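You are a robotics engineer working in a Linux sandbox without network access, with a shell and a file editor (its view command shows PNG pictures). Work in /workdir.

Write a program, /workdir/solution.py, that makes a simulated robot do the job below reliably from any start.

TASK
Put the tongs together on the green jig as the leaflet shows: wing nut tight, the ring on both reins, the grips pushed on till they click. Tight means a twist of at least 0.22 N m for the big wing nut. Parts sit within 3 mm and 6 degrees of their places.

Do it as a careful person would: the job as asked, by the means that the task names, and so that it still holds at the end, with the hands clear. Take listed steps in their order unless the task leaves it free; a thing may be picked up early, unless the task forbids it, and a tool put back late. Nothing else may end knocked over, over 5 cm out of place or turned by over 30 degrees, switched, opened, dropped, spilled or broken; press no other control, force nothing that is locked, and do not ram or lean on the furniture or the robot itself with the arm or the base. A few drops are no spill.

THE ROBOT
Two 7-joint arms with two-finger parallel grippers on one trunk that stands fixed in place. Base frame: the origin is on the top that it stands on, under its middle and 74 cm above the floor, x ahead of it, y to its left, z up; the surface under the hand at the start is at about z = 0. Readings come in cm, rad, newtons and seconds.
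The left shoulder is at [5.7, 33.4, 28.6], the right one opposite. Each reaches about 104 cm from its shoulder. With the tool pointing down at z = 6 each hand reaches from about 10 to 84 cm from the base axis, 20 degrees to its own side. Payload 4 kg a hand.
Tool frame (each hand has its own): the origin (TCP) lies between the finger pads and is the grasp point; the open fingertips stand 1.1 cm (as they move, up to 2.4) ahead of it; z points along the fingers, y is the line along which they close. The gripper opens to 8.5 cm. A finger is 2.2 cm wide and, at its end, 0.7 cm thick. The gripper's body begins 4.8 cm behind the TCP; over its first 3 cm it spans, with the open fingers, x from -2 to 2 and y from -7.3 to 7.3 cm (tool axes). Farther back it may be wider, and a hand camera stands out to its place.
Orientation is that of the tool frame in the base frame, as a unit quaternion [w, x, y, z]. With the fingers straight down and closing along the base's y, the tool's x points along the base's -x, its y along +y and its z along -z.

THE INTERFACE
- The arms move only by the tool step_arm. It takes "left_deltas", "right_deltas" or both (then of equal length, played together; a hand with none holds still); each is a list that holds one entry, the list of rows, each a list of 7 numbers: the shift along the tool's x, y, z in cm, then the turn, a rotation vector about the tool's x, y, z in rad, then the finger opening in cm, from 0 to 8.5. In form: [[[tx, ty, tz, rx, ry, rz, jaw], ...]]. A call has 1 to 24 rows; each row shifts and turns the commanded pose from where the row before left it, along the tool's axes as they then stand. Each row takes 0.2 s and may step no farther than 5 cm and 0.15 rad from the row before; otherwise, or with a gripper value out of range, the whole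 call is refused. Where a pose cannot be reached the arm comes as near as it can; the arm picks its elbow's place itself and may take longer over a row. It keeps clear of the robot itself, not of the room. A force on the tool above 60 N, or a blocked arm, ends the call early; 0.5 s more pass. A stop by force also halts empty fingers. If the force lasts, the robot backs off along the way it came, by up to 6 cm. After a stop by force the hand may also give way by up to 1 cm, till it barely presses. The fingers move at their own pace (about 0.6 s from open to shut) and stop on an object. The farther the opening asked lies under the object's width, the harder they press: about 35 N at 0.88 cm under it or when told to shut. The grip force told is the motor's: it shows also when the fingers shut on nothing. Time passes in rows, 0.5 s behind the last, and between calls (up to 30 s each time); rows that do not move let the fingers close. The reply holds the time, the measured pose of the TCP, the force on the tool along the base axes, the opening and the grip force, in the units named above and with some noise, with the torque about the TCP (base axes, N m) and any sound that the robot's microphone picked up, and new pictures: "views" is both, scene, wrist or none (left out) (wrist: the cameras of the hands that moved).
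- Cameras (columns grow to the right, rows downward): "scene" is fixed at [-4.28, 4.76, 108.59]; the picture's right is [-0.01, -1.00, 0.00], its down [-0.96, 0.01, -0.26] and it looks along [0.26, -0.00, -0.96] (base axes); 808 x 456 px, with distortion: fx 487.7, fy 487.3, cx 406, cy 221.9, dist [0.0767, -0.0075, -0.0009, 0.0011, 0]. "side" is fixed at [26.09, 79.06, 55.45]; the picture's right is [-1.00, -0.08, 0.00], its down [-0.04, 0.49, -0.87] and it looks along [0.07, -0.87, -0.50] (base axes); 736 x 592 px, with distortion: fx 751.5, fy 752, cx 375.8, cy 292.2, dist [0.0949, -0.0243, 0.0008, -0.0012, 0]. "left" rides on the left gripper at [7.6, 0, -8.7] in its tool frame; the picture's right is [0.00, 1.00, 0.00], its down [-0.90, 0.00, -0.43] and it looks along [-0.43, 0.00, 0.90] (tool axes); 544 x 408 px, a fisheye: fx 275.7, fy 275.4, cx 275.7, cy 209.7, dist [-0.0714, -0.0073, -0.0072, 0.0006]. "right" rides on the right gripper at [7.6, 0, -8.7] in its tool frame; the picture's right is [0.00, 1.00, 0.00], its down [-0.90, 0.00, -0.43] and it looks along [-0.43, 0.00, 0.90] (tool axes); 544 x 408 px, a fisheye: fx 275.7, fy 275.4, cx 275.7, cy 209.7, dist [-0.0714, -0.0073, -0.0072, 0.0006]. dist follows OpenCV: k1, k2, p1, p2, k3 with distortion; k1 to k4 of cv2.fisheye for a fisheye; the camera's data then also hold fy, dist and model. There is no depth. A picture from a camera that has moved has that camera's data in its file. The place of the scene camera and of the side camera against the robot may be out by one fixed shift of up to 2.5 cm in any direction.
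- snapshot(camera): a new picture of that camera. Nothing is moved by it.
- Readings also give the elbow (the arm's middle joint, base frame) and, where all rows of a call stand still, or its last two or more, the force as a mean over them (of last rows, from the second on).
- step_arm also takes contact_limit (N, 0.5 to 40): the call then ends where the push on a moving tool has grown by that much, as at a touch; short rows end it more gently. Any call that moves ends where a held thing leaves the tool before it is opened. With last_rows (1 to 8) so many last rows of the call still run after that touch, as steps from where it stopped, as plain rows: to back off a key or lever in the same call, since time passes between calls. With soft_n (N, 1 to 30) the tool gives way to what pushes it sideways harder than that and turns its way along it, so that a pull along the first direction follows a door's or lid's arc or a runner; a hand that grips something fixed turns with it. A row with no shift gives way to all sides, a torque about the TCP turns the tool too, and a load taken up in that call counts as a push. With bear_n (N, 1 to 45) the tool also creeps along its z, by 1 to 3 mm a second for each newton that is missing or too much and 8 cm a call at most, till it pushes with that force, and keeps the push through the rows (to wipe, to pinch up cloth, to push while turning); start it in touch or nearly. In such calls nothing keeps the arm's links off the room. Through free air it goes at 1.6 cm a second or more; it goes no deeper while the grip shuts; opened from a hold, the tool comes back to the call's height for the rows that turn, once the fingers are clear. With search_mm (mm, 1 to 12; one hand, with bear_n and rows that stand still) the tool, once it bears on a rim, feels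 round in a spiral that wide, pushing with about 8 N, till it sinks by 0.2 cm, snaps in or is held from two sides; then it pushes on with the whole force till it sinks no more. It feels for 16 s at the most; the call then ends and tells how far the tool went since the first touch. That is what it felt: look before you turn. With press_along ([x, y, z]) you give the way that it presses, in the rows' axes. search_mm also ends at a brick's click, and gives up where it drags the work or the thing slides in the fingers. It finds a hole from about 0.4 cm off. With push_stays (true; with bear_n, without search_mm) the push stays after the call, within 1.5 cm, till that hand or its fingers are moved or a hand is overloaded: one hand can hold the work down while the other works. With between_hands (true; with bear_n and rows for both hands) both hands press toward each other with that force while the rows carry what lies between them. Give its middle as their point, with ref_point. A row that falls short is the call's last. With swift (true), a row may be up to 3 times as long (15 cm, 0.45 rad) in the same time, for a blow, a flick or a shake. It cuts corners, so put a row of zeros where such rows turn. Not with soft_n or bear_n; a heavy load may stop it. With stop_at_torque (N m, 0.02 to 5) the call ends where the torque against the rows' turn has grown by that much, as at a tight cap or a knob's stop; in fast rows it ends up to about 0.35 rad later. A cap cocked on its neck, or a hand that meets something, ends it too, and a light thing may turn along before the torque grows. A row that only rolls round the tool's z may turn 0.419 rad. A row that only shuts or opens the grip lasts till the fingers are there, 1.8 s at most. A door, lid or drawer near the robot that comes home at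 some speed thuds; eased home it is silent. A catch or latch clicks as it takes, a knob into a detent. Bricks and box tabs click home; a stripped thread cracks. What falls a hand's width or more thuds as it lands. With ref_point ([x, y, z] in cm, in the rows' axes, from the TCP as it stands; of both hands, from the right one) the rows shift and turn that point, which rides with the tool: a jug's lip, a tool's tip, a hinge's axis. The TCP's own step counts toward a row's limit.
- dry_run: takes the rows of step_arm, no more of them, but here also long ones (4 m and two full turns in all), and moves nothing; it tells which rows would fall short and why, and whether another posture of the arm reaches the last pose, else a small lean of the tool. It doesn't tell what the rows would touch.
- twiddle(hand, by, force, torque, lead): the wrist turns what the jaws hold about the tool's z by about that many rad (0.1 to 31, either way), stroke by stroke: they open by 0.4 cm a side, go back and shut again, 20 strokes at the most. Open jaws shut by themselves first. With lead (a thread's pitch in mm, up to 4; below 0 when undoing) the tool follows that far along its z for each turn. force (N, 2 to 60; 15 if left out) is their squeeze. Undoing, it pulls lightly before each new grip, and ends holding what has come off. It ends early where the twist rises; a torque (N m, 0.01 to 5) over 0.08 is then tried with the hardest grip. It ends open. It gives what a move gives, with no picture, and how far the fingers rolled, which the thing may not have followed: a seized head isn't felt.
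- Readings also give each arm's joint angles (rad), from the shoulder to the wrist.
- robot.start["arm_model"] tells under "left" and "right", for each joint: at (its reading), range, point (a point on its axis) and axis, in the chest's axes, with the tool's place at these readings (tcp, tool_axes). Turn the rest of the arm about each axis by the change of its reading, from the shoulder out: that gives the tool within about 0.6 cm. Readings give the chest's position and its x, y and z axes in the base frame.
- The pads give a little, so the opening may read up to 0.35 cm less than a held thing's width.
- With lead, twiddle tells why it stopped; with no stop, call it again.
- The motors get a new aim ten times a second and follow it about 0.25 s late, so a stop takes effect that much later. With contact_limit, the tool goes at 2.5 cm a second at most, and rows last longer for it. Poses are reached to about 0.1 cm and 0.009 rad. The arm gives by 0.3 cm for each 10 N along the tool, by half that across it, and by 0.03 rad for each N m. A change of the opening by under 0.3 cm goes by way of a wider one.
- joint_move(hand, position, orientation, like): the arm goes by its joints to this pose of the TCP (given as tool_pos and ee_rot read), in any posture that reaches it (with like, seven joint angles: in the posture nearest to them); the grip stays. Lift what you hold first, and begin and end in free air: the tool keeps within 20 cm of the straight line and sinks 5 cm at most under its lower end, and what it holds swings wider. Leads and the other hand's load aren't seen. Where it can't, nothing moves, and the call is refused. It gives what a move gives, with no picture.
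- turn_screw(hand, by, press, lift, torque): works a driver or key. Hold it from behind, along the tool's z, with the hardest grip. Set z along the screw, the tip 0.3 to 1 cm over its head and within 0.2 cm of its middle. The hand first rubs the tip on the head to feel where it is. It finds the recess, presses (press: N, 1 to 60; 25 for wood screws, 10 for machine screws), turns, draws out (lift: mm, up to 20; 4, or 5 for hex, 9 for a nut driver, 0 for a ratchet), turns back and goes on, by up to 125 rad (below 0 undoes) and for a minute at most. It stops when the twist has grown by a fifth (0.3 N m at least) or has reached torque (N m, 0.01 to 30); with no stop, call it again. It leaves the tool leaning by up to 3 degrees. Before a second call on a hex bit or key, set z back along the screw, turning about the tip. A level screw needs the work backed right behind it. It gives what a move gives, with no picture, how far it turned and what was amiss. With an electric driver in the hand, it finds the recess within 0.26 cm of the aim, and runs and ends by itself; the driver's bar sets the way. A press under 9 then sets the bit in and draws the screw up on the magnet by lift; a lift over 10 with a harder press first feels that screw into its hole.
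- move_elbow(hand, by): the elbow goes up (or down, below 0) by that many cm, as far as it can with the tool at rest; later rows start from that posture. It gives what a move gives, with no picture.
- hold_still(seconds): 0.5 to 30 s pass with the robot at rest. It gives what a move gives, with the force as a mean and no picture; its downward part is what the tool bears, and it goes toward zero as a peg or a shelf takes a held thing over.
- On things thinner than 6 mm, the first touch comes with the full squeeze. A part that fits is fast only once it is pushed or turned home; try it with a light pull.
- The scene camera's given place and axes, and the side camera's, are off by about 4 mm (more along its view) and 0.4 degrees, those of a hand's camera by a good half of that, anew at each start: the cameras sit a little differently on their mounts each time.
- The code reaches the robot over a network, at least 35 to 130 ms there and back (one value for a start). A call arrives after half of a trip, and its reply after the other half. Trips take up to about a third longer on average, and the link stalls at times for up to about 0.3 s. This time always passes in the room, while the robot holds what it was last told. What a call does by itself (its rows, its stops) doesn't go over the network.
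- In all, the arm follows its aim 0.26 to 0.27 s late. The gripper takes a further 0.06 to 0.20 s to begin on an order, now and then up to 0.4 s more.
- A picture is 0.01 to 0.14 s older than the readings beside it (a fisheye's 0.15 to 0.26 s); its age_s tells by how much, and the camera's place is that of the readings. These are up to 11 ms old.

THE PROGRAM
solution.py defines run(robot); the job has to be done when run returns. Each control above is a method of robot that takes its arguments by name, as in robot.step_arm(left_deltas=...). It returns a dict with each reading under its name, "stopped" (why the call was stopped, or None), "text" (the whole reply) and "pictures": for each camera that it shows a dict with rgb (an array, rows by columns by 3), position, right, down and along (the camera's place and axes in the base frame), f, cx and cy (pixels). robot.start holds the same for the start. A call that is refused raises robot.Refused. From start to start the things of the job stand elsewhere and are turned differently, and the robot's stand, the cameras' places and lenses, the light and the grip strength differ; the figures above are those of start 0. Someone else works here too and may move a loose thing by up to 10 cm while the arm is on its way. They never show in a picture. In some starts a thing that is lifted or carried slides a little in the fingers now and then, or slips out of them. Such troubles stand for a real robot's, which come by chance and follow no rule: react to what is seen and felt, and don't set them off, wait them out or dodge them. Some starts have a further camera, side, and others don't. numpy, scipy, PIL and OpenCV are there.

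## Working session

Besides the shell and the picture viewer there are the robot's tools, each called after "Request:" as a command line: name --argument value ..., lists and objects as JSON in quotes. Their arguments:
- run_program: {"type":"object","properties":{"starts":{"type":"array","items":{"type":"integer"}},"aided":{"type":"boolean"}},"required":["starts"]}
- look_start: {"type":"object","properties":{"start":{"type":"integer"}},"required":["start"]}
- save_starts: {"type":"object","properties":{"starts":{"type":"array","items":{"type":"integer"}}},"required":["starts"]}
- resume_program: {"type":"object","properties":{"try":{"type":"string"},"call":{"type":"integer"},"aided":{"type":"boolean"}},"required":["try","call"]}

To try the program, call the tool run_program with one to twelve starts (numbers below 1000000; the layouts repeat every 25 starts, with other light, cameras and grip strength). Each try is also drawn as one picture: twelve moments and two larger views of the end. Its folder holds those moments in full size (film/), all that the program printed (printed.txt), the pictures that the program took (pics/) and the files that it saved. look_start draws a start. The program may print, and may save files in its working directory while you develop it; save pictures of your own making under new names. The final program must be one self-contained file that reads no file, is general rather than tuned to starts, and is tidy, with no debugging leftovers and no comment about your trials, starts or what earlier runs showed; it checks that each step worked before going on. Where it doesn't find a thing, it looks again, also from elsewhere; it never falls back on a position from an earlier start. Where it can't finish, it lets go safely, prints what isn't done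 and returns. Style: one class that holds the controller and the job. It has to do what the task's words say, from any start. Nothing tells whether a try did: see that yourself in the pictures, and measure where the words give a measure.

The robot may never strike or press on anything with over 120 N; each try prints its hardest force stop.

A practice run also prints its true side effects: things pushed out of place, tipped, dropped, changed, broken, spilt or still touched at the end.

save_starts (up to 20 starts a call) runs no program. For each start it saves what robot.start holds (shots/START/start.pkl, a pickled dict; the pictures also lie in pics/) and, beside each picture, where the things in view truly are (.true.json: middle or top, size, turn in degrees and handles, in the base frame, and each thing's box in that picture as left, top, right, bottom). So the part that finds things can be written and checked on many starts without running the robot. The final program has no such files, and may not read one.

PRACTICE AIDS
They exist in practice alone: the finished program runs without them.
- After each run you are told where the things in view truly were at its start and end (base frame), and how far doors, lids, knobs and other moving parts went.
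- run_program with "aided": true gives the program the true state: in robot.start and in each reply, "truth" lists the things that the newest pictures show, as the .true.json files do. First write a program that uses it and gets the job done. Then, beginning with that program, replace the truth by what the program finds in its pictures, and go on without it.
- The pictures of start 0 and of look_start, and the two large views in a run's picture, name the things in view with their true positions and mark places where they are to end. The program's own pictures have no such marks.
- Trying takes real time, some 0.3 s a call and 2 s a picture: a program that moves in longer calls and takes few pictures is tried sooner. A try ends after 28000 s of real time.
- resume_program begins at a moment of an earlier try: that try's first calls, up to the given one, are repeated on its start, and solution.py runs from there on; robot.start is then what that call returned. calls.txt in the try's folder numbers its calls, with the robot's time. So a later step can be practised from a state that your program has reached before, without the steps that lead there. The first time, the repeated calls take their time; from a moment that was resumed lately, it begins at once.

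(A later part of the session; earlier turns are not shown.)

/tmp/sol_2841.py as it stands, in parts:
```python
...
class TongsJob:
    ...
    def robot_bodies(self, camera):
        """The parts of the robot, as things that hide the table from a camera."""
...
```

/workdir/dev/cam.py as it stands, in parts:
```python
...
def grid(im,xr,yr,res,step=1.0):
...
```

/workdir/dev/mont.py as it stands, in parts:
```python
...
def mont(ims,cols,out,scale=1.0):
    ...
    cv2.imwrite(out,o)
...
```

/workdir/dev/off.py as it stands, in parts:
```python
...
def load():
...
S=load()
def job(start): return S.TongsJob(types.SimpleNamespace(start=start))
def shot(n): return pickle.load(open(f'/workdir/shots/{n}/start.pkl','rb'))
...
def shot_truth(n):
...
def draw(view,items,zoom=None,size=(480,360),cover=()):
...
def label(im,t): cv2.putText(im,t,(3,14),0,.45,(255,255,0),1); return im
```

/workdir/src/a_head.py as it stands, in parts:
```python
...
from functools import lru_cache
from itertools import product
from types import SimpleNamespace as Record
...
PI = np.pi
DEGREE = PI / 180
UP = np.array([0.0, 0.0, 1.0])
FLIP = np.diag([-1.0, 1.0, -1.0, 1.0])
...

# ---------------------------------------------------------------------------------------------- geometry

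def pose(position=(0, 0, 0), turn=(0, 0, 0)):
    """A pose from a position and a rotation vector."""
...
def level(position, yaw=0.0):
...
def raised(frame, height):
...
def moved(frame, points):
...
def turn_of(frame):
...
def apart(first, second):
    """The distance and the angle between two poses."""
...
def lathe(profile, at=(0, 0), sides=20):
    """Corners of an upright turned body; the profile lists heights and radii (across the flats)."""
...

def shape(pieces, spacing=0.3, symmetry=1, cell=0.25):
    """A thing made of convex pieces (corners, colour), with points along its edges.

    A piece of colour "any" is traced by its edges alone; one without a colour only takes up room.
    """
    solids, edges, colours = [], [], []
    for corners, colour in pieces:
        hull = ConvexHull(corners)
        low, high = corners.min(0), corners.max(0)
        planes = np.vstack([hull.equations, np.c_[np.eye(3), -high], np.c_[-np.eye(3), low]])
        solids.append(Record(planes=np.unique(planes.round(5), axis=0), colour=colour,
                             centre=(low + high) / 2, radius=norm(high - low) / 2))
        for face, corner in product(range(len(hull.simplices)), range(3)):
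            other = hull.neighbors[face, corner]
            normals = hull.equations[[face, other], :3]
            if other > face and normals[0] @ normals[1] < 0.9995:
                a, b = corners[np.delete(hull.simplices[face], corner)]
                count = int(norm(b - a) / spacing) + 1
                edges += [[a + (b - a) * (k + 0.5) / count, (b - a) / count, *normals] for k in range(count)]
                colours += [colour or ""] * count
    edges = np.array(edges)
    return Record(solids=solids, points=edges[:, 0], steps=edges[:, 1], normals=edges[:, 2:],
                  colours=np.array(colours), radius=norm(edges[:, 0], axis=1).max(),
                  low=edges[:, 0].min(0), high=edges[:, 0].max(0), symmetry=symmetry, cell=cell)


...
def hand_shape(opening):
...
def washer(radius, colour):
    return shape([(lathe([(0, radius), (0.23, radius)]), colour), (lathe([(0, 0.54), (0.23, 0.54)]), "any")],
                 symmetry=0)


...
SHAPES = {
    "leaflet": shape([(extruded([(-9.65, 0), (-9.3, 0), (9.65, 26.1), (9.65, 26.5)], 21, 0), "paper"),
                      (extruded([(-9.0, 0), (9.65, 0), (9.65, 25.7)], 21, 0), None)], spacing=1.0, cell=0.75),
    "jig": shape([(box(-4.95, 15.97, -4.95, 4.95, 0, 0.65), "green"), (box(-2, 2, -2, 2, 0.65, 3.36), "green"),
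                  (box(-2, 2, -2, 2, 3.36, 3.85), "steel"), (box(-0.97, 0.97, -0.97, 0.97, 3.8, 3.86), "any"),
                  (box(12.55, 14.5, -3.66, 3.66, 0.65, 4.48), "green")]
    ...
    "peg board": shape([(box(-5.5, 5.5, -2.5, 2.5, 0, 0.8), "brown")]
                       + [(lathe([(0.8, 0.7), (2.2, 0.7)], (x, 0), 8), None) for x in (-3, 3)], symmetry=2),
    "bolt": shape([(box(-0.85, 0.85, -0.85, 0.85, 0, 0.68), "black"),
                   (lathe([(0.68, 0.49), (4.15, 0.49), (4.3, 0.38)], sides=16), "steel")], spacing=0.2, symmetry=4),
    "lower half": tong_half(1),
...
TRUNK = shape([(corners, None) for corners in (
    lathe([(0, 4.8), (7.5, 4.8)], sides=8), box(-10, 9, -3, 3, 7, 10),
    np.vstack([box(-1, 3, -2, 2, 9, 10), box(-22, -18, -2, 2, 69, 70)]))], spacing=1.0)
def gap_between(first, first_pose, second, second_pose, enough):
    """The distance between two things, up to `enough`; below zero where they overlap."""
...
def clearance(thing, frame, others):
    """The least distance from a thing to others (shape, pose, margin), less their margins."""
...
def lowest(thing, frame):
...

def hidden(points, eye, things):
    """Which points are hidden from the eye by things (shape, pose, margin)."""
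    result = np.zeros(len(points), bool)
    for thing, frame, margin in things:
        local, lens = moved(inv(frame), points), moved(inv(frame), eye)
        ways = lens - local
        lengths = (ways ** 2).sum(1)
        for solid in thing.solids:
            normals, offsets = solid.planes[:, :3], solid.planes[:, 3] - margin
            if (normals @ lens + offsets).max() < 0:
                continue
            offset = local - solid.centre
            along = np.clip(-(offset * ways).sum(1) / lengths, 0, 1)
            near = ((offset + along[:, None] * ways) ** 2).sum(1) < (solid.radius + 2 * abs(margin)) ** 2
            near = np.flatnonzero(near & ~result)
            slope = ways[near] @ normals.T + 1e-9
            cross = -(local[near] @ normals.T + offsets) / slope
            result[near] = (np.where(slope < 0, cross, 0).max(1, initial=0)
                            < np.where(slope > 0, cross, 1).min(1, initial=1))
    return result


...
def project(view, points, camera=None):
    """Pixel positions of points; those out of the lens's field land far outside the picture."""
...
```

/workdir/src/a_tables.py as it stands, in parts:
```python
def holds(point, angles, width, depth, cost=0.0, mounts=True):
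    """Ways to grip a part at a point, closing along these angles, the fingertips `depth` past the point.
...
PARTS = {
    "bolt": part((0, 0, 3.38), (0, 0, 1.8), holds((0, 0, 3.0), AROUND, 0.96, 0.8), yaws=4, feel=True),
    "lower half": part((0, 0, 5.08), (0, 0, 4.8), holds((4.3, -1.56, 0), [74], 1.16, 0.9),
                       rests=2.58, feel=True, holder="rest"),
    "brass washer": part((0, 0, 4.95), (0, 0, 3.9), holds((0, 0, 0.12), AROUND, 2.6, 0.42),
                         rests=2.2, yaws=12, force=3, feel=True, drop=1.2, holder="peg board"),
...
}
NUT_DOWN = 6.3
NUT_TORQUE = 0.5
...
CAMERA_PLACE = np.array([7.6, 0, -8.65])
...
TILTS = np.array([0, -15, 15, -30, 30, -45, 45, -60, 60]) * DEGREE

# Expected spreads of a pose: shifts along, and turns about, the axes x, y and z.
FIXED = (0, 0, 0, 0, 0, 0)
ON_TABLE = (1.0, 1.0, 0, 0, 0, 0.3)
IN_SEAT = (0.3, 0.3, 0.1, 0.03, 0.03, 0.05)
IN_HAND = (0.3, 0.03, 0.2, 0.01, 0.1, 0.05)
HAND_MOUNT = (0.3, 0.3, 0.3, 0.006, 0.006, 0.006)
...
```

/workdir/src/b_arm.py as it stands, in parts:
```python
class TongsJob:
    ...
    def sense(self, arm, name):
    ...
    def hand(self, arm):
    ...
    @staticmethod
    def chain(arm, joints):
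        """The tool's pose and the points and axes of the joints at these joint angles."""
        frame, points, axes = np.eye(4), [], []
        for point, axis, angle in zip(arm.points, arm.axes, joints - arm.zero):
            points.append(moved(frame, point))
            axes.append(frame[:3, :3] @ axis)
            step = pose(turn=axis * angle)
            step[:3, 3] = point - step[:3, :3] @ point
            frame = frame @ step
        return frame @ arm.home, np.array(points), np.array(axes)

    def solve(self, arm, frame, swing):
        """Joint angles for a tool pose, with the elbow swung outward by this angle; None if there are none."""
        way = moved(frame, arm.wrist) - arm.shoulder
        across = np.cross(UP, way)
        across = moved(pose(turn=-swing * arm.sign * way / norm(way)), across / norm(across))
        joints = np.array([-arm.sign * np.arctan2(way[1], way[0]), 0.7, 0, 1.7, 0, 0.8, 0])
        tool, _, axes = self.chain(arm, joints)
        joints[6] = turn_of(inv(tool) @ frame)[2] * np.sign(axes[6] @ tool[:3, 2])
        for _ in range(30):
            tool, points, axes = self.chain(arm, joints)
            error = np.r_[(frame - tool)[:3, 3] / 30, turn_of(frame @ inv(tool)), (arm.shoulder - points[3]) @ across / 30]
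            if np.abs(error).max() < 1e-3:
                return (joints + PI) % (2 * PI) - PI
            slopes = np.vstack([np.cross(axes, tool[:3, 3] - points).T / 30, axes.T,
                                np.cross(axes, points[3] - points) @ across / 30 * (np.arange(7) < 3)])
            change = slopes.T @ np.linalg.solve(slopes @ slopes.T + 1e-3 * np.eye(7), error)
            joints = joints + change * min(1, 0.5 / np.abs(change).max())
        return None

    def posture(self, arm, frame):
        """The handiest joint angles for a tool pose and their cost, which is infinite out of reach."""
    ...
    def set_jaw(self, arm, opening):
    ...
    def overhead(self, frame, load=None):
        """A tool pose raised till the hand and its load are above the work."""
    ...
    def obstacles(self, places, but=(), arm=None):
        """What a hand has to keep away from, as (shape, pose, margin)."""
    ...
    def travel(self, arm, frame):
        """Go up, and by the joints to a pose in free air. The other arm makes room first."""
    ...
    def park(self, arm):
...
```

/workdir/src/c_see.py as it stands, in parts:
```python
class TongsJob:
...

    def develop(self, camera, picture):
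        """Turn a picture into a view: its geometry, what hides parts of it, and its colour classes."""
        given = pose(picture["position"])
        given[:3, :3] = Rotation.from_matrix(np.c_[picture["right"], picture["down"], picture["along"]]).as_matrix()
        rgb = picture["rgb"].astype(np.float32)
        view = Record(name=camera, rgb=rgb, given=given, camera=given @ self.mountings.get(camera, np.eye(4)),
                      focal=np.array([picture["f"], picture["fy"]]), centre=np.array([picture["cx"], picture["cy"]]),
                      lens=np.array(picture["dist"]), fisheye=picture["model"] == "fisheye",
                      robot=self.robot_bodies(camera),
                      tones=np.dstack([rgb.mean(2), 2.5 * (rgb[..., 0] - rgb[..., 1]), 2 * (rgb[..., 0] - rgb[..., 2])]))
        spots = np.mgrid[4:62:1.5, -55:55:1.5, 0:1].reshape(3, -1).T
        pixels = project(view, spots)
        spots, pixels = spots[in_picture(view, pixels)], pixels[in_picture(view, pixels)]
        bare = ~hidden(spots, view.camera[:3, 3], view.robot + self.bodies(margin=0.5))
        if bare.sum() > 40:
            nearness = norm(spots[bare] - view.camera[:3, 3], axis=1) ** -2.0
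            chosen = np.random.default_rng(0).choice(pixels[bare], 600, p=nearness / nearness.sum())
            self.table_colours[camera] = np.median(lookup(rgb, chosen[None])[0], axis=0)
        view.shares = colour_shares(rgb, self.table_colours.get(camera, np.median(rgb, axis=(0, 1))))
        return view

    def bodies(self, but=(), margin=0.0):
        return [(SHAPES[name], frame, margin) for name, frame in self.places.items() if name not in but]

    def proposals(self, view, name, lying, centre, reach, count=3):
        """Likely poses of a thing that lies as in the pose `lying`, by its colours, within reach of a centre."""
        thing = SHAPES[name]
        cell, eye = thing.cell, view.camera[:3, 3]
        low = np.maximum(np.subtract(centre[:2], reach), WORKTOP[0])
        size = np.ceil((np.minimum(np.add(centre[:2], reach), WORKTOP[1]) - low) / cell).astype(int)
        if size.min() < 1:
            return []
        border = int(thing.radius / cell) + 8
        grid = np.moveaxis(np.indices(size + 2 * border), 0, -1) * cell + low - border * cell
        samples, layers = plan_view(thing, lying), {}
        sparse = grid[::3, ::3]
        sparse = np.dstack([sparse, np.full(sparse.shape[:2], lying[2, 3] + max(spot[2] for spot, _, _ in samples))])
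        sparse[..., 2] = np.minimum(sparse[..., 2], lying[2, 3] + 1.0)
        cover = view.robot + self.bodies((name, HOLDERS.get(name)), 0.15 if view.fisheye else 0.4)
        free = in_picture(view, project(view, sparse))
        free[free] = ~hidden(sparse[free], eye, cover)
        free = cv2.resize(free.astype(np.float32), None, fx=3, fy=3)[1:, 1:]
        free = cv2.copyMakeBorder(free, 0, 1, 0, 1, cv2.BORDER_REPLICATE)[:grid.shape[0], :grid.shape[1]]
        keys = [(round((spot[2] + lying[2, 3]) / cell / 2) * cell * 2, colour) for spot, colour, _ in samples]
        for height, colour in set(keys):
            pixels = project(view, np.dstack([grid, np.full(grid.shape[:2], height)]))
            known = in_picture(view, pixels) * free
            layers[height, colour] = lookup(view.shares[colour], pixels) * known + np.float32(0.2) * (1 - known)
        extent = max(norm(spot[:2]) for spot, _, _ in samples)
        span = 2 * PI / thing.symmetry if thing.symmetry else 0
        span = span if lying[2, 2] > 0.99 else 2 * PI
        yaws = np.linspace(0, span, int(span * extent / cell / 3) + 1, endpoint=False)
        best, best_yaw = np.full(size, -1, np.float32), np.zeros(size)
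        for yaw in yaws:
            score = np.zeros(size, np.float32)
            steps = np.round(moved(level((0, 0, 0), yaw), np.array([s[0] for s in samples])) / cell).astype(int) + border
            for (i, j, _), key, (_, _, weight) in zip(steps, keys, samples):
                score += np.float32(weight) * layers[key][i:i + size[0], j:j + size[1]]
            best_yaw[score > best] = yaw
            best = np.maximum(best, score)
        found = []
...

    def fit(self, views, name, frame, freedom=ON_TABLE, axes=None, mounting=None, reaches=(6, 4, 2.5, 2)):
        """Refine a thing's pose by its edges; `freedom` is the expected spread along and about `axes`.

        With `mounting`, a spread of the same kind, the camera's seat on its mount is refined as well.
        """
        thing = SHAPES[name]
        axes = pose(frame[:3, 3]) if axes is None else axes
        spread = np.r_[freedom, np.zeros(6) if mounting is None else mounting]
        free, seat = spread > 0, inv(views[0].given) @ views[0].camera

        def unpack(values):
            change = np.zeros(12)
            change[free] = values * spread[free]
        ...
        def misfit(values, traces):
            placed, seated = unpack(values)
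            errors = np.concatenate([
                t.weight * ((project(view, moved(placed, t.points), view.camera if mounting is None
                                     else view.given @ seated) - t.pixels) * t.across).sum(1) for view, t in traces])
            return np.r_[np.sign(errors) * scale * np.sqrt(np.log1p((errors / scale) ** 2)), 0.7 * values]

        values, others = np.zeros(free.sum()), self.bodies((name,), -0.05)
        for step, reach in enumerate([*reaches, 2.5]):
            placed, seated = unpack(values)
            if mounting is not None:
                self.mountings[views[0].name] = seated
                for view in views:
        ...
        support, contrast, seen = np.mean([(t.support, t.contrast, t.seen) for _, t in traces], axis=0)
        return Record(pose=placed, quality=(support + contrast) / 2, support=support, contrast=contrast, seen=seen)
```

```bash
cd /workdir/src; python3 - <<'E'
s=open('a_head.py').read()
s=s.replace("def shape(pieces, spacing=0.3, symmetry=1, cell=0.25):","def shape(pieces, spacing=0.3, yaws=(0, 2 * PI), cell=0.25):")
s=s.replace('''    A piece of colour "any" is traced by its edges alone; one without a colour only takes up room.
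''','''    A piece of colour "any" is traced by its edges alone; one without a colour only takes up room.
    The thing is looked for on a grid of this cell size, within this range of yaws.
''')
s=s.replace("symmetry=symmetry, cell=cell","yaws=yaws, cell=cell").replace("symmetry=0)","yaws=(0, 0))").replace("symmetry=2)","yaws=(0, PI))").replace("symmetry=4)","yaws=(0, PI / 2))")
s=s.replace("None)], spacing=1.0, cell=0.75),","None)],\n                     spacing=1.0, yaws=(-0.75 * PI, -0.25 * PI), cell=0.6),")
open('a_head.py','w').write(s)
s=open('c_see.py').read()
s=s[s.index('    # ------'):]
s=s.replace('''    def develop(self''','''    def robot_bodies(self, camera):
        """The parts of the robot, as things that hide the table from a camera."""
        margin = 0.5 if camera in self.arms else 0.5 if camera in self.mountings else 2.0
        bodies = [(TRUNK, np.eye(4), margin)]
        for arm in self.arms.values():
            bodies += [(arm.base, np.eye(4), margin),
                       (self.hand(arm), self.tool(arm), 0.1 if camera == arm.side else margin)]
            if camera != arm.side:
                points = self.chain(arm, self.sense(arm, "joint angles"))[1]
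                ball = lathe([(-5, 2.5), (-2.5, 5), (2.5, 5), (5, 2.5)], sides=6)
                limbs = [(np.vstack([ball + a, ball + b]), None)
                         for a, b in ((arm.shoulder, points[3]), (points[3], points[5]))]
                bodies.append((shape(limbs, spacing=50), np.eye(4), margin))
        return bodies

    def bodies(self, but=(), margin=0.0):
        return [(SHAPES[name], frame, margin) for name, frame in self.places.items() if name not in but]

    def look(self, arm):
        """The view of a hand's camera, which also tells the offset of that arm's readings."""
        self.step(arm, np.zeros((2, 6)), views="wrist")
        picture = self.reading["pictures"][arm.side]
        arm.bias += moved(self.tool(arm), CAMERA_PLACE) - picture["position"]
        return self.develop(arm.side, picture)

    def overview(self):
        """The view of the scene camera, with both arms out of the way."""
        for arm in self.arms.values():
            self.park(arm)
        return self.develop("scene", self.robot.snapshot(camera="scene")["pictures"]["scene"])

    def develop(self''',1)
a=s.index('    def bodies(self, but=(), margin=0.0):',s.index('def develop')); b=s.index('    def proposals')
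s=s[:a]+s[b:]
s=s.replace('''        sparse = grid[::3, ::3]
        sparse = np.dstack([sparse, np.full(sparse.shape[:2], lying[2, 3] + max(spot[2] for spot, _, _ in samples))])
        sparse[..., 2] = np.minimum(sparse[..., 2], lying[2, 3] + 1.0)
        cover = view.robot + self.bodies((name, HOLDERS.get(name)), 0.15 if view.fisheye else 0.4)
''','''        sparse = np.insert(grid[::3, ::3], 2, lying[2, 3] + 0.7, axis=2)
        cover = view.robot + self.bodies((name, name in PARTS and PARTS[name].holder), 0.15 if view.fisheye else 0.4)
''')
s=s.replace("project(view, np.dstack([grid, np.full(grid.shape[:2], height)]))","project(view, np.insert(grid, 2, height, axis=2))")
s=s.replace('''        span = 2 * PI / thing.symmetry if thing.symmetry else 0
        span = span if lying[2, 2] > 0.99 else 2 * PI
        yaws = np.linspace(0, span, int(span * extent / cell / 3) + 1, endpoint=False)
''','''        first, last = thing.yaws if lying[2, 2] > 0.99 else (0, 2 * PI)
        yaws = np.linspace(first, last, int((last - first) * extent / cell / 3) + 1, endpoint=False)
''')
s=s.replace("axes=None, mounting=None, reaches=(6, 4, 2.5, 2)):","axes=None, mounting=None, slack=0.5):")
s=s.replace('''        With `mounting`, a spread''','''        The edges may be `slack` cm off at first. With `mounting`, a spread''').replace("of the same kind, the camera's seat on its mount is refined as well.","of the same kind, the camera's\n        seat on its mount is refined as well.")
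s=s.replace('''        for step, reach in enumerate([*reaches, 2.5]):''','''        widest = max(slack * view.focal[0] / apart(view.camera, frame)[0] for view in views)
        reaches = [reach for reach in (19, 13, 9) if reach < 1.2 * widest] + [6, 4, 2.5, 2]
        for step, reach in enumerate([*reaches, 2.5]):''')
s=s.replace("quality=(support + contrast) / 2,","quality=0.7 * support + 0.3 * contrast,")
s=s.rstrip()+'''

    def freedom(self, name):
        return ANYHOW if name in self.fallen else ON_TABLE

    def spot(self, view, name, centre=(0, 0), reach=np.inf):
        """The best sighting of a thing in a view, within reach of a centre."""
        attitudes = [pose((0, 0, PARTS[name].rests if name in PARTS else 0))]
        if name in self.fallen:
            attitudes = [raised(pose(turn=turn), -lowest(SHAPES[name], pose(turn=turn)))
                         for turn in [(0, 0, 0), *TOPPLED.get(name, [])]]
        proposals = [proposal for lying in attitudes for proposal in self.proposals(view, name, lying, centre, reach)]
        sightings = [self.fit([view], name, frame, self.freedom(name))
                     for score, frame in proposals if score > max(score for score, _ in proposals) - 0.2]
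        return max(sightings, key=lambda found: found.quality * min(found.seen / 0.3, 1), default=UNSEEN)

    def lookouts(self):
        """Views of the table from the hands, at their parking places and then from elsewhere."""
        for x, y in ((35, 43), (38, 18), (22, 14), (46, 34)):
            for arm in self.arms.values():
                self.travel(arm, level((x, y * arm.sign, 30), PI) @ FLIP)
                yield self.look(arm)

    def find(self, name, views):
        """Look for a thing in these views, and from elsewhere if it is in none of them."""
        holder = PARTS[name].holder if name in PARTS and name not in self.fallen else None
        where = (self.places[holder][:3, 3], SHAPES[holder].radius) if holder in self.places else ()
        best = UNSEEN
        for count, view in enumerate(chain(views, self.lookouts()), 1):
            found = self.spot(view, name, *where)
            best = found if found.quality > best.quality and found.seen > 0.25 else best
            if best.quality > CERTAIN or (best.quality > LIKELY and count >= len(views)):
                self.places[name] = best.pose
                return
        raise RuntimeError(f"the {name} is nowhere to be seen")

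    def track(self, view, name, thorough):
        """Bring a thing's place up to date from a close view; tells whether it was seen."""
        best = self.fit([view], name, self.places[name], self.freedom(name), slack=1.0)
        for reach, enough in ((2, 1.0 if thorough else CERTAIN), (13, CERTAIN)):
            if best.quality < enough and (thorough or best.seen > 0.5):
                best = max(best, self.spot(view, name, self.places[name][:3, 3], reach), key=lambda found: found.quality)
        if best.quality > LIKELY and best.seen > 0.25:
            self.places[name] = best.pose
        return best.quality > LIKELY and best.seen > 0.25

    def viewpoints(self, name):
        """Arms and tool poses that give a close view of a part, the handiest first and then from other sides."""
        point = moved(self.places[name], PARTS[name].holds[0].point)
        things, options = self.obstacles(self.places), []
        for arm, yaw, tilt in product(self.arms.values(), np.arange(8) * PI / 4, TILTS[[0, 3, 4]]):
            tool = self.overhead(level(point, yaw) @ FLIP @ pose(turn=(0, tilt, 0)) @ pose((0, 0, -10)))
            cost = self.posture(arm, tool).cost + 3 * abs(tilt) + norm(point - arm.shoulder) / 15
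            if cost < np.inf and clearance(hand_shape(8.5), tool, things) > 1.5:
                blind = hidden(point[None] + UP / 2, moved(tool, CAMERA_PLACE), self.bodies((name,)))[0]
                options.append(Record(cost=cost + 5 * blind + overhang(tool), arm=arm, tool=tool))
        while options:
            best = min(options, key=lambda option: option.cost)
            yield best.arm, best.tool
            options = [option for option in options if apart(option.tool, best.tool)[1] > 1.2]

    def inspect(self, name):
        """Take a close look at a part and at what is near it, wherever it may have got to."""
        for _ in range(2):
            for arm, tool in islice(self.viewpoints(name), 2):
                self.travel(arm, tool)
                self.set_jaw(arm, 8.5)
                view, before = self.look(arm), self.places[name]
                if self.track(view, name, thorough=True):
                    for other, frame in list(self.places.items()):
                        if other not in (name, "jig", *self.mounted) and gap_between(
                                SHAPES[name], self.places[name], SHAPES[other], frame, 9) < 9:
                            self.track(view, other, thorough=False)
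                    if apart(before, self.places[name])[0] < 4:
                        return
                    break
            else:
                self.find(name, [self.overview()])

    def calibrate(self, arm):
        """Find how a hand's camera sits on its mount, and where exactly the jig is, from views all round it."""
        views = []
        for along, yaw in ((1, 0), (5, PI / 2), (9, PI), (7, -PI / 2)):
            tool = self.places["jig"] @ level((along, 0, 13), yaw) @ FLIP
            if self.posture(arm, tool).cost < np.inf:
                self.travel(arm, tool)
                views.append(self.look(arm))
        rough = self.spot(views[0], "jig", self.places["jig"][:3, 3], 6).pose
        found = self.fit(views, "jig", rough, mounting=HAND_MOUNT, slack=1.0)
        if found.quality < LIKELY:
            raise RuntimeError(f"the {arm.side} camera does not show the jig")
        self.places["jig"] = found.pose

'''
open('c_see.py','w').write(s)
s=open('a_head.py').read()
s=s.replace("from itertools import product","from itertools import chain, islice, product")
s=s.replace('''def hidden(points''','''def overhang(tool):
    """A cost for a hand that reaches out over the side of the worktop, where there may be a wall."""
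    return max(np.abs(moved(tool, hand_shape(8.5).points)[:, 1]).max() - 54, 0) / 2


def hidden(points''',1)
open('a_head.py','w').write(s)
s=open('a_tables.py').read()
s=s.replace("IN_SEAT =","ANYHOW = (1.0, 1.0, 0.3, 0.1, 0.1, 0.3)\nIN_SEAT =")
s=s.replace("NUT_DOWN =",'''TOPPLED = {"bolt": [(0, 96 * DEGREE, 0)], "wing nut": [(PI / 2, 0, 0)], "ring": [(0, PI / 2, 0)]}
NUT_DOWN =''')
s=s.replace("# Expected spreads",'''# How well a thing's edges and colours must match a picture.
LIKELY, CERTAIN = 0.52, 0.64
UNSEEN = Record(pose=np.eye(4), quality=0.0, seen=0.0)

# Expected spreads''')
open('a_tables.py','w').write(s)
s=open('b_arm.py').read().replace("self.chain(","self.linkage(").replace("def chain(","def linkage("); open('b_arm.py','w').write(s)
s=open('c_see.py').read().replace("self.chain(","self.linkage("); open('c_see.py','w').write(s)
E
touch d_plan.py e_job.py
cat > /tmp/t.py <<'E'
import sys; sys.path.insert(0,'/workdir/dev')
from off import *
from multiprocessing import Pool
cv2.setNumThreads(1)
ORDER=['leaflet','jig','lower half','upper half','rest','first grip','second grip','peg board','brass washer','steel washer','ring','bolt','wing nut']
def one(n):
    s=shot(n); j=job(s); t=time.time(); j.mountings['scene']=np.eye(4); v=j.develop('scene',s['pictures']['scene']); T=shot_truth(n); out=[]
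    for name in ORDER:
        pr=j.proposals(v,name,S.pose((0,0,S.PARTS[name].rests if name in S.PARTS else 0)),(0,0),np.inf)
        fs=[j.fit([v],name,p) for sc,p in pr]
        k=int(np.argmax([f.quality*min(f.seen/.3,1)*(sc>pr[0][0]-.2) for f,(sc,p) in zip(fs,pr)])); j.places[name]=fs[k].pose
        out.append((name,[(sc,f.support,f.contrast,f.seen,f.pose) for f,(sc,p) in zip(fs,pr)],k))
    return n,out,T,time.time()-t,draw(v,j.places.items())
if __name__=='__main__':
    N=list(range(15))+list(range(25,40))
    with Pool(2) as p: R=p.map(one,N)
    pickle.dump([r[:4] for r in R],open('/tmp/scene.pkl','wb')); pickle.dump({r[0]:r[4] for r in R},open('/tmp/scene_im.pkl','wb'))
    for n,out,T,dt,_ in R:
        e={}
        for name,c,k in out:
            if name in T:
                o=[T[name]] if 'grip' not in name else [T[g] for g in T if 'grip' in g]
                e[name]=min((c[k][4][:2,3]-x[:2,3] for x in o),key=np.linalg.norm)
        m=np.median(list(e.values()),0)
        print(n,'%.0fs'%dt,' '.join(f'{name[:7]}:{np.linalg.norm(e[name]-m):.1f}({c[k][0]:.2f},{c[k][1]:.2f},{c[k][2]:.2f},{c[k][3]:.1f})' for name,c,k in out if name in e and (np.linalg.norm(e[name]-m)>1.5)))
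    for i,name in enumerate(ORDER):
        a=np.array([r[1][i][1][r[1][i][2]][:3] for r in R]); b=np.array([max((c[:3] for kk,c in enumerate(r[1][i][1]) if np.linalg.norm((c[4]-r[1][i][1][r[1][i][2]][4])[:2,3])>2.5),key=sum,default=(0,0,0)) for r in R])
        print(name,np.percentile(a,[10,50],axis=0).T.round(2).tolist(),'other',np.percentile(b,[50,90],axis=0).T.round(2).tolist())
E
cd /workdir; time python3 /tmp/t.py
```

```text
0 22s 
1 18s 
2 18s 
3 22s 
4 21s second :65.2(0.22,0.28,0.13,0.9)
5 19s brass w:69.3(0.42,0.36,0.31,0.9)
6 19s leaflet:2.4(0.49,0.58,0.56,0.3)
7 22s second :61.7(0.21,0.32,0.14,0.9)
8 19s wing nu:99.2(0.50,0.21,0.36,0.4)
9 17s leaflet:5.1(0.53,0.78,0.75,0.3)
10 22s 
11 17s 
12 18s 
13 19s bolt:57.3(0.37,0.10,-0.00,0.9)
14 22s 
25 17s brass w:65.4(0.46,0.41,0.46,0.9)
26 17s 
27 17s 
28 17s 
29 17s 
30 17s peg boa:4.0(0.14,0.41,0.32,0.5) brass w:68.7(0.44,0.55,0.43,0.9) steel w:16.4(0.54,0.36,0.46,0.9) bolt:57.6(0.45,0.45,0.15,0.8)
31 18s 
32 17s second :60.8(0.22,0.28,0.14,0.9)
33 16s wing nu:51.1(0.42,0.28,0.57,0.5)
34 16s 
35 15s 
36 15s 
37 17s 
38 16s 
39 15s 
leaflet [[0.53, 0.69], [0.58, 0.85], [0.57, 0.84]] other [[0.58, 0.65], [0.59, 0.67], [0.55, 0.66]]
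jig [[0.86, 0.87], [0.8, 0.84], [0.59, 0.62]] other [[0.69, 0.71], [0.45, 0.47], [0.53, 0.56]]
lower half [[0.74, 0.81], [0.66, 0.7], [0.79, 0.83]] other [[0.58, 0.61], [0.43, 0.48], [0.46, 0.52]]
upper half [[0.73, 0.77], [0.69, 0.72], [0.77, 0.82]] other [[0.52, 0.54], [0.36, 0.43], [0.32, 0.36]]
rest [[0.27, 0.34], [0.47, 0.53], [0.26, 0.34]] other [[0.27, 0.34], [0.22, 0.27], [0.11, 0.16]]
first grip [[0.74, 0.81], [0.71, 0.78], [0.85, 0.89]] other [[0.79, 0.85], [0.7, 0.83], [0.87, 0.92]]
second grip [[0.36, 0.79], [0.51, 0.71], [0.57, 0.88]] other [[0.0, 0.23], [0.0, 0.25], [0.0, 0.15]]
peg board [[0.46, 0.57], [0.49, 0.6], [0.7, 0.74]] other [[0.44, 0.48], [0.35, 0.41], [0.4, 0.45]]
brass washer [[0.76, 0.87], [0.79, 0.91], [0.77, 0.86]] other [[0.41, 0.47], [0.36, 0.48], [0.29, 0.52]]
steel washer [[0.86, 0.9], [0.91, 0.94], [0.98, 0.99]] other [[0.64, 0.69], [0.36, 0.43], [0.46, 0.6]]
ring [[0.36, 0.69], [0.72, 0.82], [0.48, 0.63]] other [[0.0, 0.46], [0.0, 0.49], [0.0, 0.33]]
bolt [[0.45, 0.53], [0.71, 0.8], [0.49, 0.59]] other [[0.37, 0.43], [0.21, 0.55], [0.14, 0.23]]
wing nut [[0.57, 0.69], [0.62, 0.69], [0.46, 0.58]] other [[0.51, 0.66], [0.29, 0.48], [0.35, 0.53]]
real	4m49.986s
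user	8m57.289s
sys	0m2.903s
```

```bash
cd /workdir; for r in 003_start0 004_start1 005_start1 006_start1 011_start1 018_start1; do echo $r: $(ls runs/$r | grep pkl | sed 's/.pkl//'); done; sed -n '/^def run/,$p' runs/004_start1/solution.py | cut -c1-200
```

```text
003_start0: bolt0 grip0 jig0 jig1 jig2 leaf0 leaf1 leaf10 leaf11 leaf2 leaf3 leaf4 leaf5 leaf6 leaf7 leaf8 leaf9 peg0 rest0 rest1 rest2
004_start1: b0 b1 b2 g0 g1 g2 j0 j1 j10 j11 j12 j13 j14 j2 j3 j4 j5 j6 j7 j8 j9 lj0 lj1 lj2 lj3 n0 n1 n2 n3 n4 p0 p1 p2 r0 r1 r2 t0 t1 t2 t3 t4 t5 t6 t7 t8 t9
005_start1: b_done b_held b_in b_over b_pre t-1_done t-1_held t-1_in t-1_over t-1_pre t-1_side t1_done t1_held t1_in t1_over t1_pre t1_side w-1_done w-1_held w-1_in w-1_over w-1_pre w-1_side w1_done w1_held w1_in w1_over w1_pre w1_side
006_start1: t-1_done t-1_held t-1_in t-1_over t-1_pre t-1_side t1_done t1_held t1_in t1_over t1_pre t1_side w-1_done w-1_held w-1_in w-1_over w-1_pre w-1_side w1_done w1_held w1_in w1_over w1_pre w1_side
011_start1: n_held n_in n_open n_over n_pre n_side n_turned
018_start1: r_front r_held r_look0 r_look1 r_look2 r_on r_pre r_side
def run(robot):
    b=B(robot)
    h='right'
    for k in range(2):
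        b.r=robot.step_arm(right_deltas=[[[0,0,0,0,0,0,8.5]]]); print(b.pos(h))
    b.r=robot.step_arm(right_deltas=[[[3,0,0,0,0,0,8.5]]*3]); print('after 9',b.pos(h))
    for k in range(3):
        b.r=robot.hold_still(seconds=0.5); print(b.pos(h),b.r['right_ee_rot'])
    for k in range(3):
        b.r=robot.step_arm(right_deltas=[[[0,0,0,0,0,0,8.5]]]); print(b.pos(h),b.r['right_ee_rot'])
    for k in range(4):
        b.r=robot.step_arm(right_deltas=[[[0,0.05,0,0,0,0,8.5]]]); print(b.pos(h),b.r['right_ee_rot'])
    b.r=robot.step_arm(right_deltas=[[[0,0,3,0,0,0,8.5]]*3+[[0,0,0,0,0,0,8.5]]*2]); print('after 9',b.pos(h))
    b.r=robot.hold_still(seconds=0.5); print(b.pos(h),b.r['right_ee_rot'])
    b.move('left',[35,40,28])
    J=np.array([37.5,-6.5,2])
    b.view(h,J,0,0,22,'j0')
    b.view(h,J,0,25.6,20,'j1')
    b.view(h,J+[0,6,0],0,25.6,16,'j2')
    b.view(h,J+[0,6,0],0,55,16,'j3')
    b.view(h,J+[0,-8,1],0,55,16,'j4')
    b.view(h,J+[0,-8,1],40,50,17,'j5')
    b.view(h,J,-45,25.6,20,'j6')
    b.view(h,J,-90,25.6,20,'j7')
    b.view(h,J+[0,6,0],-90,10,15,'j8')
    b.view(h,J+[0,-8,1],-90,55,17,'j9')
    b.view(h,J,-135,20,20,'j10')
    b.view(h,J,-180,20,20,'j11')
    b.view(h,J,-225,20,20,'j12')
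    b.view(h,J+[0,-8,1],-270,60,16,'j13')
    b.view(h,J,-270,25,20,'j14')
    N=np.array([36.5,-20.7,1])
    b.view(h,N,-294,60,14.5,'n0')
    b.view(h,N,-294,5,14,'n1')
    b.view(h,N,-204,45,16,'n2')
    b.view(h,N,-114,30,15,'n3')
    b.view(h,N,-24,60,14.5,'n4')
    G=np.array([39.6,-38.2,1.1])
    b.view(h,G,-13,0,15,'g0')
    b.view(h,G,-13,55,15,'g1')
    b.view(h,G+[1,4,0],-103,62,14,'g2')
    T=np.array([20.8,-6.9,2.6]); u=np.array([np.cos(np.radians(-72)),np.sin(np.radians(-72)),0])
    b.view(h,T,-162,20,22,'t0')
    b.view(h,T-8*u,-162,0,14,'t1')
    b.view(h,T-8*u,-162,55,15,'t2')
    b.view(h,T+2*u,-162,55,15,'t3')
    b.view(h,T+13*u,-162,55,15,'t4')
    b.view(h,T+13*u,-162,0,15,'t5')
    b.view(h,T+2*u,-162,0,15,'t6')
    b.view(h,T-10*u,-72,50,15,'t7')
    b.view(h,T-8*u,18,30,15,'t8')
    b.view(h,T+13*u,18,40,15,'t9')
    b.move(h,[30,-30,25])
    h='left'
    b.view(h,J,0,25.6,20,'lj0')
    b.view(h,J,-90,25.6,20,'lj1')
    b.view(h,J,-150,20,20,'lj2')
    b.view(h,J,-45,0,20,'lj3')
    Q=np.array([49.2,9.3,1])
    b.view(h,Q,0,0,15,'r0')
    b.view(h,Q,0,55,15,'r1')
    b.view(h,Q,-45,50,15,'r2')
    Q=np.array([40.5,17,2])
    b.view(h,Q,0,0,15,'b0')
    b.view(h,Q,0,60,15,'b1')
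    b.view(h,Q,-72,50,15,'b2')
    Q=np.array([35.6,28.4,2])
    b.view(h,Q,-22,0,15,'p0')
    b.view(h,Q,-22,66,14,'p1')
    b.view(h,Q,-112,50,15,'p2')
```

```bash
cd /workdir; cat >> dev/off.py <<'E'
def oldview(j,path,cam=None):
    d=pickle.load(open(path,'rb')); p=d['pic']; r=dict(d.get('last') or d['r']); j.reading=r
    if cam is None: cam=min(j.arms,key=lambda s:np.linalg.norm(np.array(r[s+'_tool_pos'])-p['position']))
    arm=j.arms[cam]; arm.bias+=S.moved(j.tool(arm),S.CAMERA_PLACE)-p['position']
    return j.develop(cam,p)
def show(T): return np.r_[T[:3,3],S.turn_of(T)/S.DEGREE]
def start1():
    j=job(shot(1)); j.places=shot_truth(1); j.places['jig']=S.level((39.2,-1.2,0),-1.56); j.mountings=pickle.load(open('/tmp/m1.pkl','rb')) if os.path.exists('/tmp/m1.pkl') else {}
    if j.mountings: j.places['jig']=j.mountings.pop('jig')
    return j
E
cat > /tmp/c1.py <<'E'
import sys; sys.path.insert(0,'/workdir/dev')
from off import *
if os.path.exists('/tmp/m1.pkl'): os.remove('/tmp/m1.pkl')
j=start1(); P='runs/004_start1/%s.pkl'
for names in (['lj0','lj1','lj2','lj3'],['j1','j7','j11','j14']):
    t=time.time(); V=[oldview(j,P%n) for n in names]
    r=j.spot(V[0],'jig',j.places['jig'][:3,3],6); f=j.fit(V,'jig',r.pose,mounting=S.HAND_MOUNT,slack=1.); j.places['jig']=f.pose
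    print(show(r.pose),show(f.pose),f.support,f.contrast,show(j.mountings[V[0].name]),j.arms[V[0].name].bias,time.time()-t)
pickle.dump(dict(j.mountings,jig=j.places['jig']),open('/tmp/m1.pkl','wb'))
ims=[]
for name,vs in (('rest',['t0','t2','t3','t9']),('peg board',['p0','p1','p2']),('bolt',['b0']),('ring',['r0']),('wing nut',['n1','n3']),('second grip',['g0'])):
    for n in vs:
        v=oldview(j,P%n); t=time.time(); f=j.spot(v,name,j.places[name][:3,3],2); print(name,n,show(np.linalg.inv(j.places[name])@f.pose),'%.2f %.2f %.2f %.1fs'%(f.support,f.contrast,f.seen,time.time()-t))
        ims.append(label(draw(v,[(name,f.pose)],zoom=20,cover=v.robot),n))
mont(ims,4,'/tmp/a.png')
E
python3 /tmp/c1.py
```

```text
[ 39.18  -1.05   0.    -0.    -0.   -90.15] [ 39.4   -0.97   0.     0.     0.   -89.71] 0.7815633421550998 0.6401707022473669 [-0.08  0.16  0.22 -0.23  0.41 -0.32] [0.   0.03 0.02] 3.344576358795166
[ 39.48  -0.85   0.     0.     0.   -89.94] [ 39.56  -1.06   0.    -0.    -0.   -90.08] 0.6880748500984529 0.6023942324864034 [-0.24 -0.02 -0.01 -0.24 -0.01  0.13] [0.   0.06 0.04] 3.273806571960449
rest t0 [0.26 0.47 0.   0.   0.   2.1 ] 0.23 0.13 0.69 0.3s
rest t2 [ -1.1   -1.64   0.     0.     0.   159.72] 0.14 -0.00 0.64 0.6s
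rest t3 [0.14 0.96 0.   0.   0.   7.71] 0.15 0.03 0.73 0.8s
rest t9 [0.08 0.05 0.   0.   0.   0.34] 0.44 0.27 0.77 0.4s
peg board p0 [   0.08   -0.03    0.     -0.     -0.   -179.68] 0.44 0.58 1.00 0.5s
peg board p1 [   0.06    0.14    0.     -0.     -0.   -179.04] 0.60 0.59 1.00 0.8s
peg board p2 [   0.17   -0.08    0.     -0.     -0.   -179.8 ] 0.51 0.61 1.00 0.4s
bolt b0 [  0.01   0.12  -0.05   0.     0.   -89.31] 0.75 0.47 1.00 0.2s
ring r0 [  0.09   0.09   0.     0.     0.   179.75] 0.76 0.48 1.00 0.4s
wing nut n1 [-0.08 -0.1   0.    0.    0.    0.52] 0.68 0.83 0.85 0.3s
wing nut n3 [-0.02 -0.1   0.    0.    0.    0.35] 0.70 0.67 0.84 0.2s
second grip g0 [ 0.03  0.06  0.    0.    0.   -0.46] 0.73 0.78 0.92 0.4s
```

View /tmp/a.png

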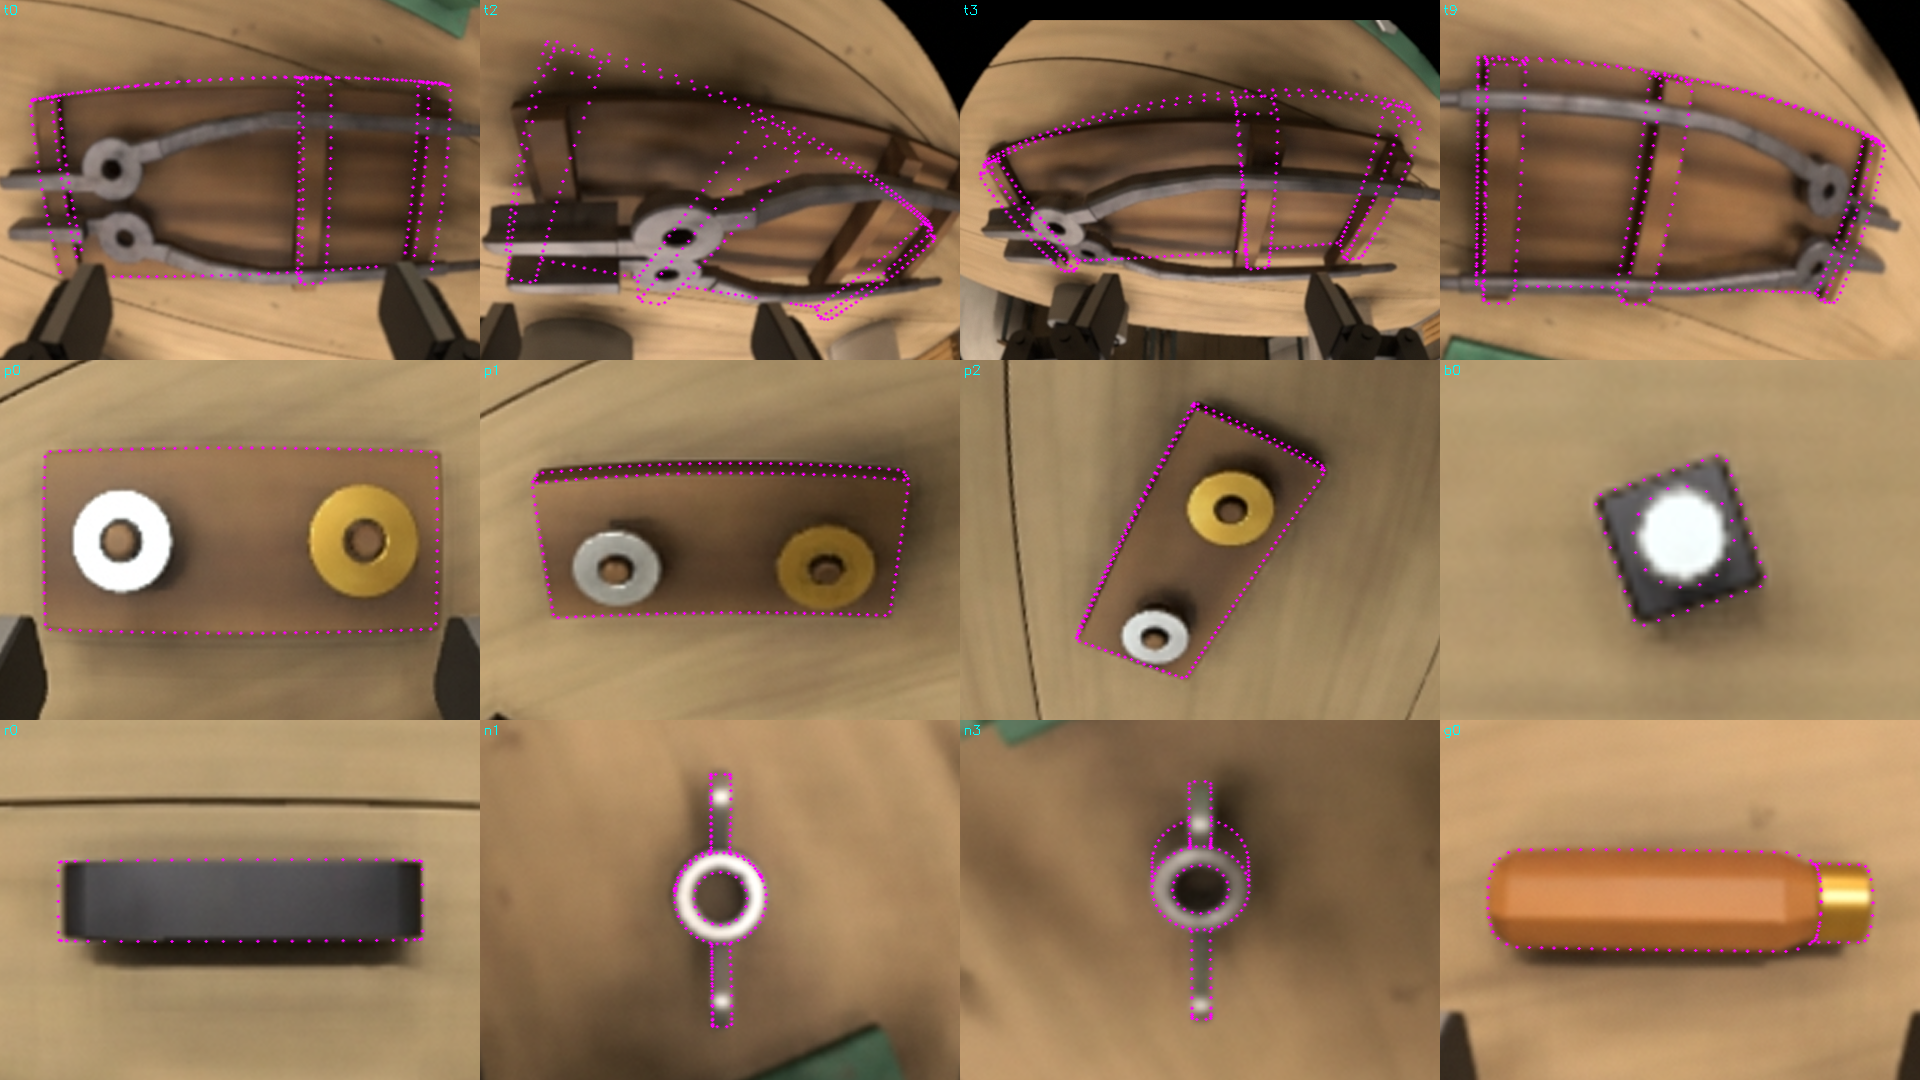

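```bash
cd /workdir; cat > /tmp/c2.py <<'E'
import sys; sys.path.insert(0,'/workdir/dev')
from off import *
j=start1(); P='runs/004_start1/%s.pkl'
N=['j%d'%k for k in range(15)]
V=[oldview(j,P%n) for n in N]
for it in range(2):
    f=j.fit(V,'jig',j.places['jig'],mounting=S.HAND_MOUNT,slack=.5); j.places['jig']=f.pose
    print(show(f.pose),f.support,f.contrast,show(j.mountings['right']))
ims=[]
for n,v in zip(N,V):
    g=j.fit([v],'jig',f.pose); h=j.fit([v],'jig',f.pose,S.FIXED); print(n,show(np.linalg.inv(f.pose)@g.pose)[[0,1,5]],'%.2f %.2f'%(g.support,h.support))
    if n in('j1','j7','j11','j14'):
        im=draw(v,[('jig',f.pose)],zoom=10,cover=v.robot,size=(900,600)); ims.append(label(im,n))
mont(ims,2,'/tmp/a.png')
print(pickle.load(open('dev/jig1.par','rb')))
E
python3 /tmp/c2.py
```

```text
[ 39.54  -1.06   0.     0.     0.   -89.89] 0.6790727938747296 0.5936671079183624 [-0.24 -0.04 -0.01 -0.29  0.04 -0.1 ]
[ 39.54  -1.06   0.     0.     0.   -89.89] 0.6783194605895809 0.5936908336398721 [-0.24 -0.04 -0.01 -0.29  0.04 -0.1 ]
j0 [ 0.   -0.01  0.02] 0.81 0.81
j1 [ 0.01 -0.    0.04] 0.59 0.59
j2 [0.02 0.   0.02] 0.61 0.61
j3 [0.01 0.03 0.01] 0.62 0.62
j4 [-0.01  0.01  0.01] 0.64 0.64
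j5 [-0.04  0.02 -0.04] 0.58 0.56
j6 [-0.   -0.01 -0.06] 0.68 0.67
j7 [ 0.   -0.   -0.02] 0.76 0.76
j8 [-0.    0.   -0.04] 0.71 0.71
j9 [-0.    0.02 -0.11] 0.74 0.73
j10 [ 0.02 -0.02  0.1 ] 0.77 0.75
j11 [-0.01  0.01  0.13] 0.71 0.69
j12 [-0.    0.03  0.01] 0.68 0.66
j13 [-0.01  0.02 -0.14] 0.68 0.67
j14 [-0.01 -0.03 -0.05] 0.75 0.71
{'x': np.float64(39.53411839170238), 'y': np.float64(-1.0522731633310718), 'yaw': np.float64(-1.568195815834769), 'x0': np.float64(-4.9363521589987664), 'x1': np.float64(15.966133079092893), 'w': np.float64(4.951592109643245), 'pz': np.float64(0.6645638180626681), 'b': np.float64(1.9845726341686902), 'bz': np.float64(3.8569200692990644), 'rimz': np.float64(3.3626466268648714), 'k': np.float64(0.9361288260540173), 'hxa': np.float64(-3.6946101505497557), 'hxb': np.float64(10.012956380072543), 'hy': np.float64(3.819384127516339), 'hr': np.float64(0.6727163924683192), 'hz': np.float64(1.148448565656324), 'ca': np.float64(12.56425663993443), 'cb': np.float64(14.483561314698076), 'cw': np.float64(3.663635086740592), 'cz': np.float64(4.479492622660431), 'R0': np.float64(-0.24854274721600952), 'R1': np.float64(-0.03534328546876661), 'R2': np.float64(-0.018174323852928928), 'R3': np.float64(-0.00481992686861585), 'R4': np.float64(0.001116496130461357), 'R5': np.float64(-0.0019535386721441696), 'L0': np.float64(0.23268533527681692), 'L1': np.float64(0.4543936054608542), 'L2': np.float64(0.19596653265852512), 'L3': np.float64(0.004377908705618142), 'L4': np.float64(-0.0068789257171539), 'L5': np.float64(-0.003344576579002791)}
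```

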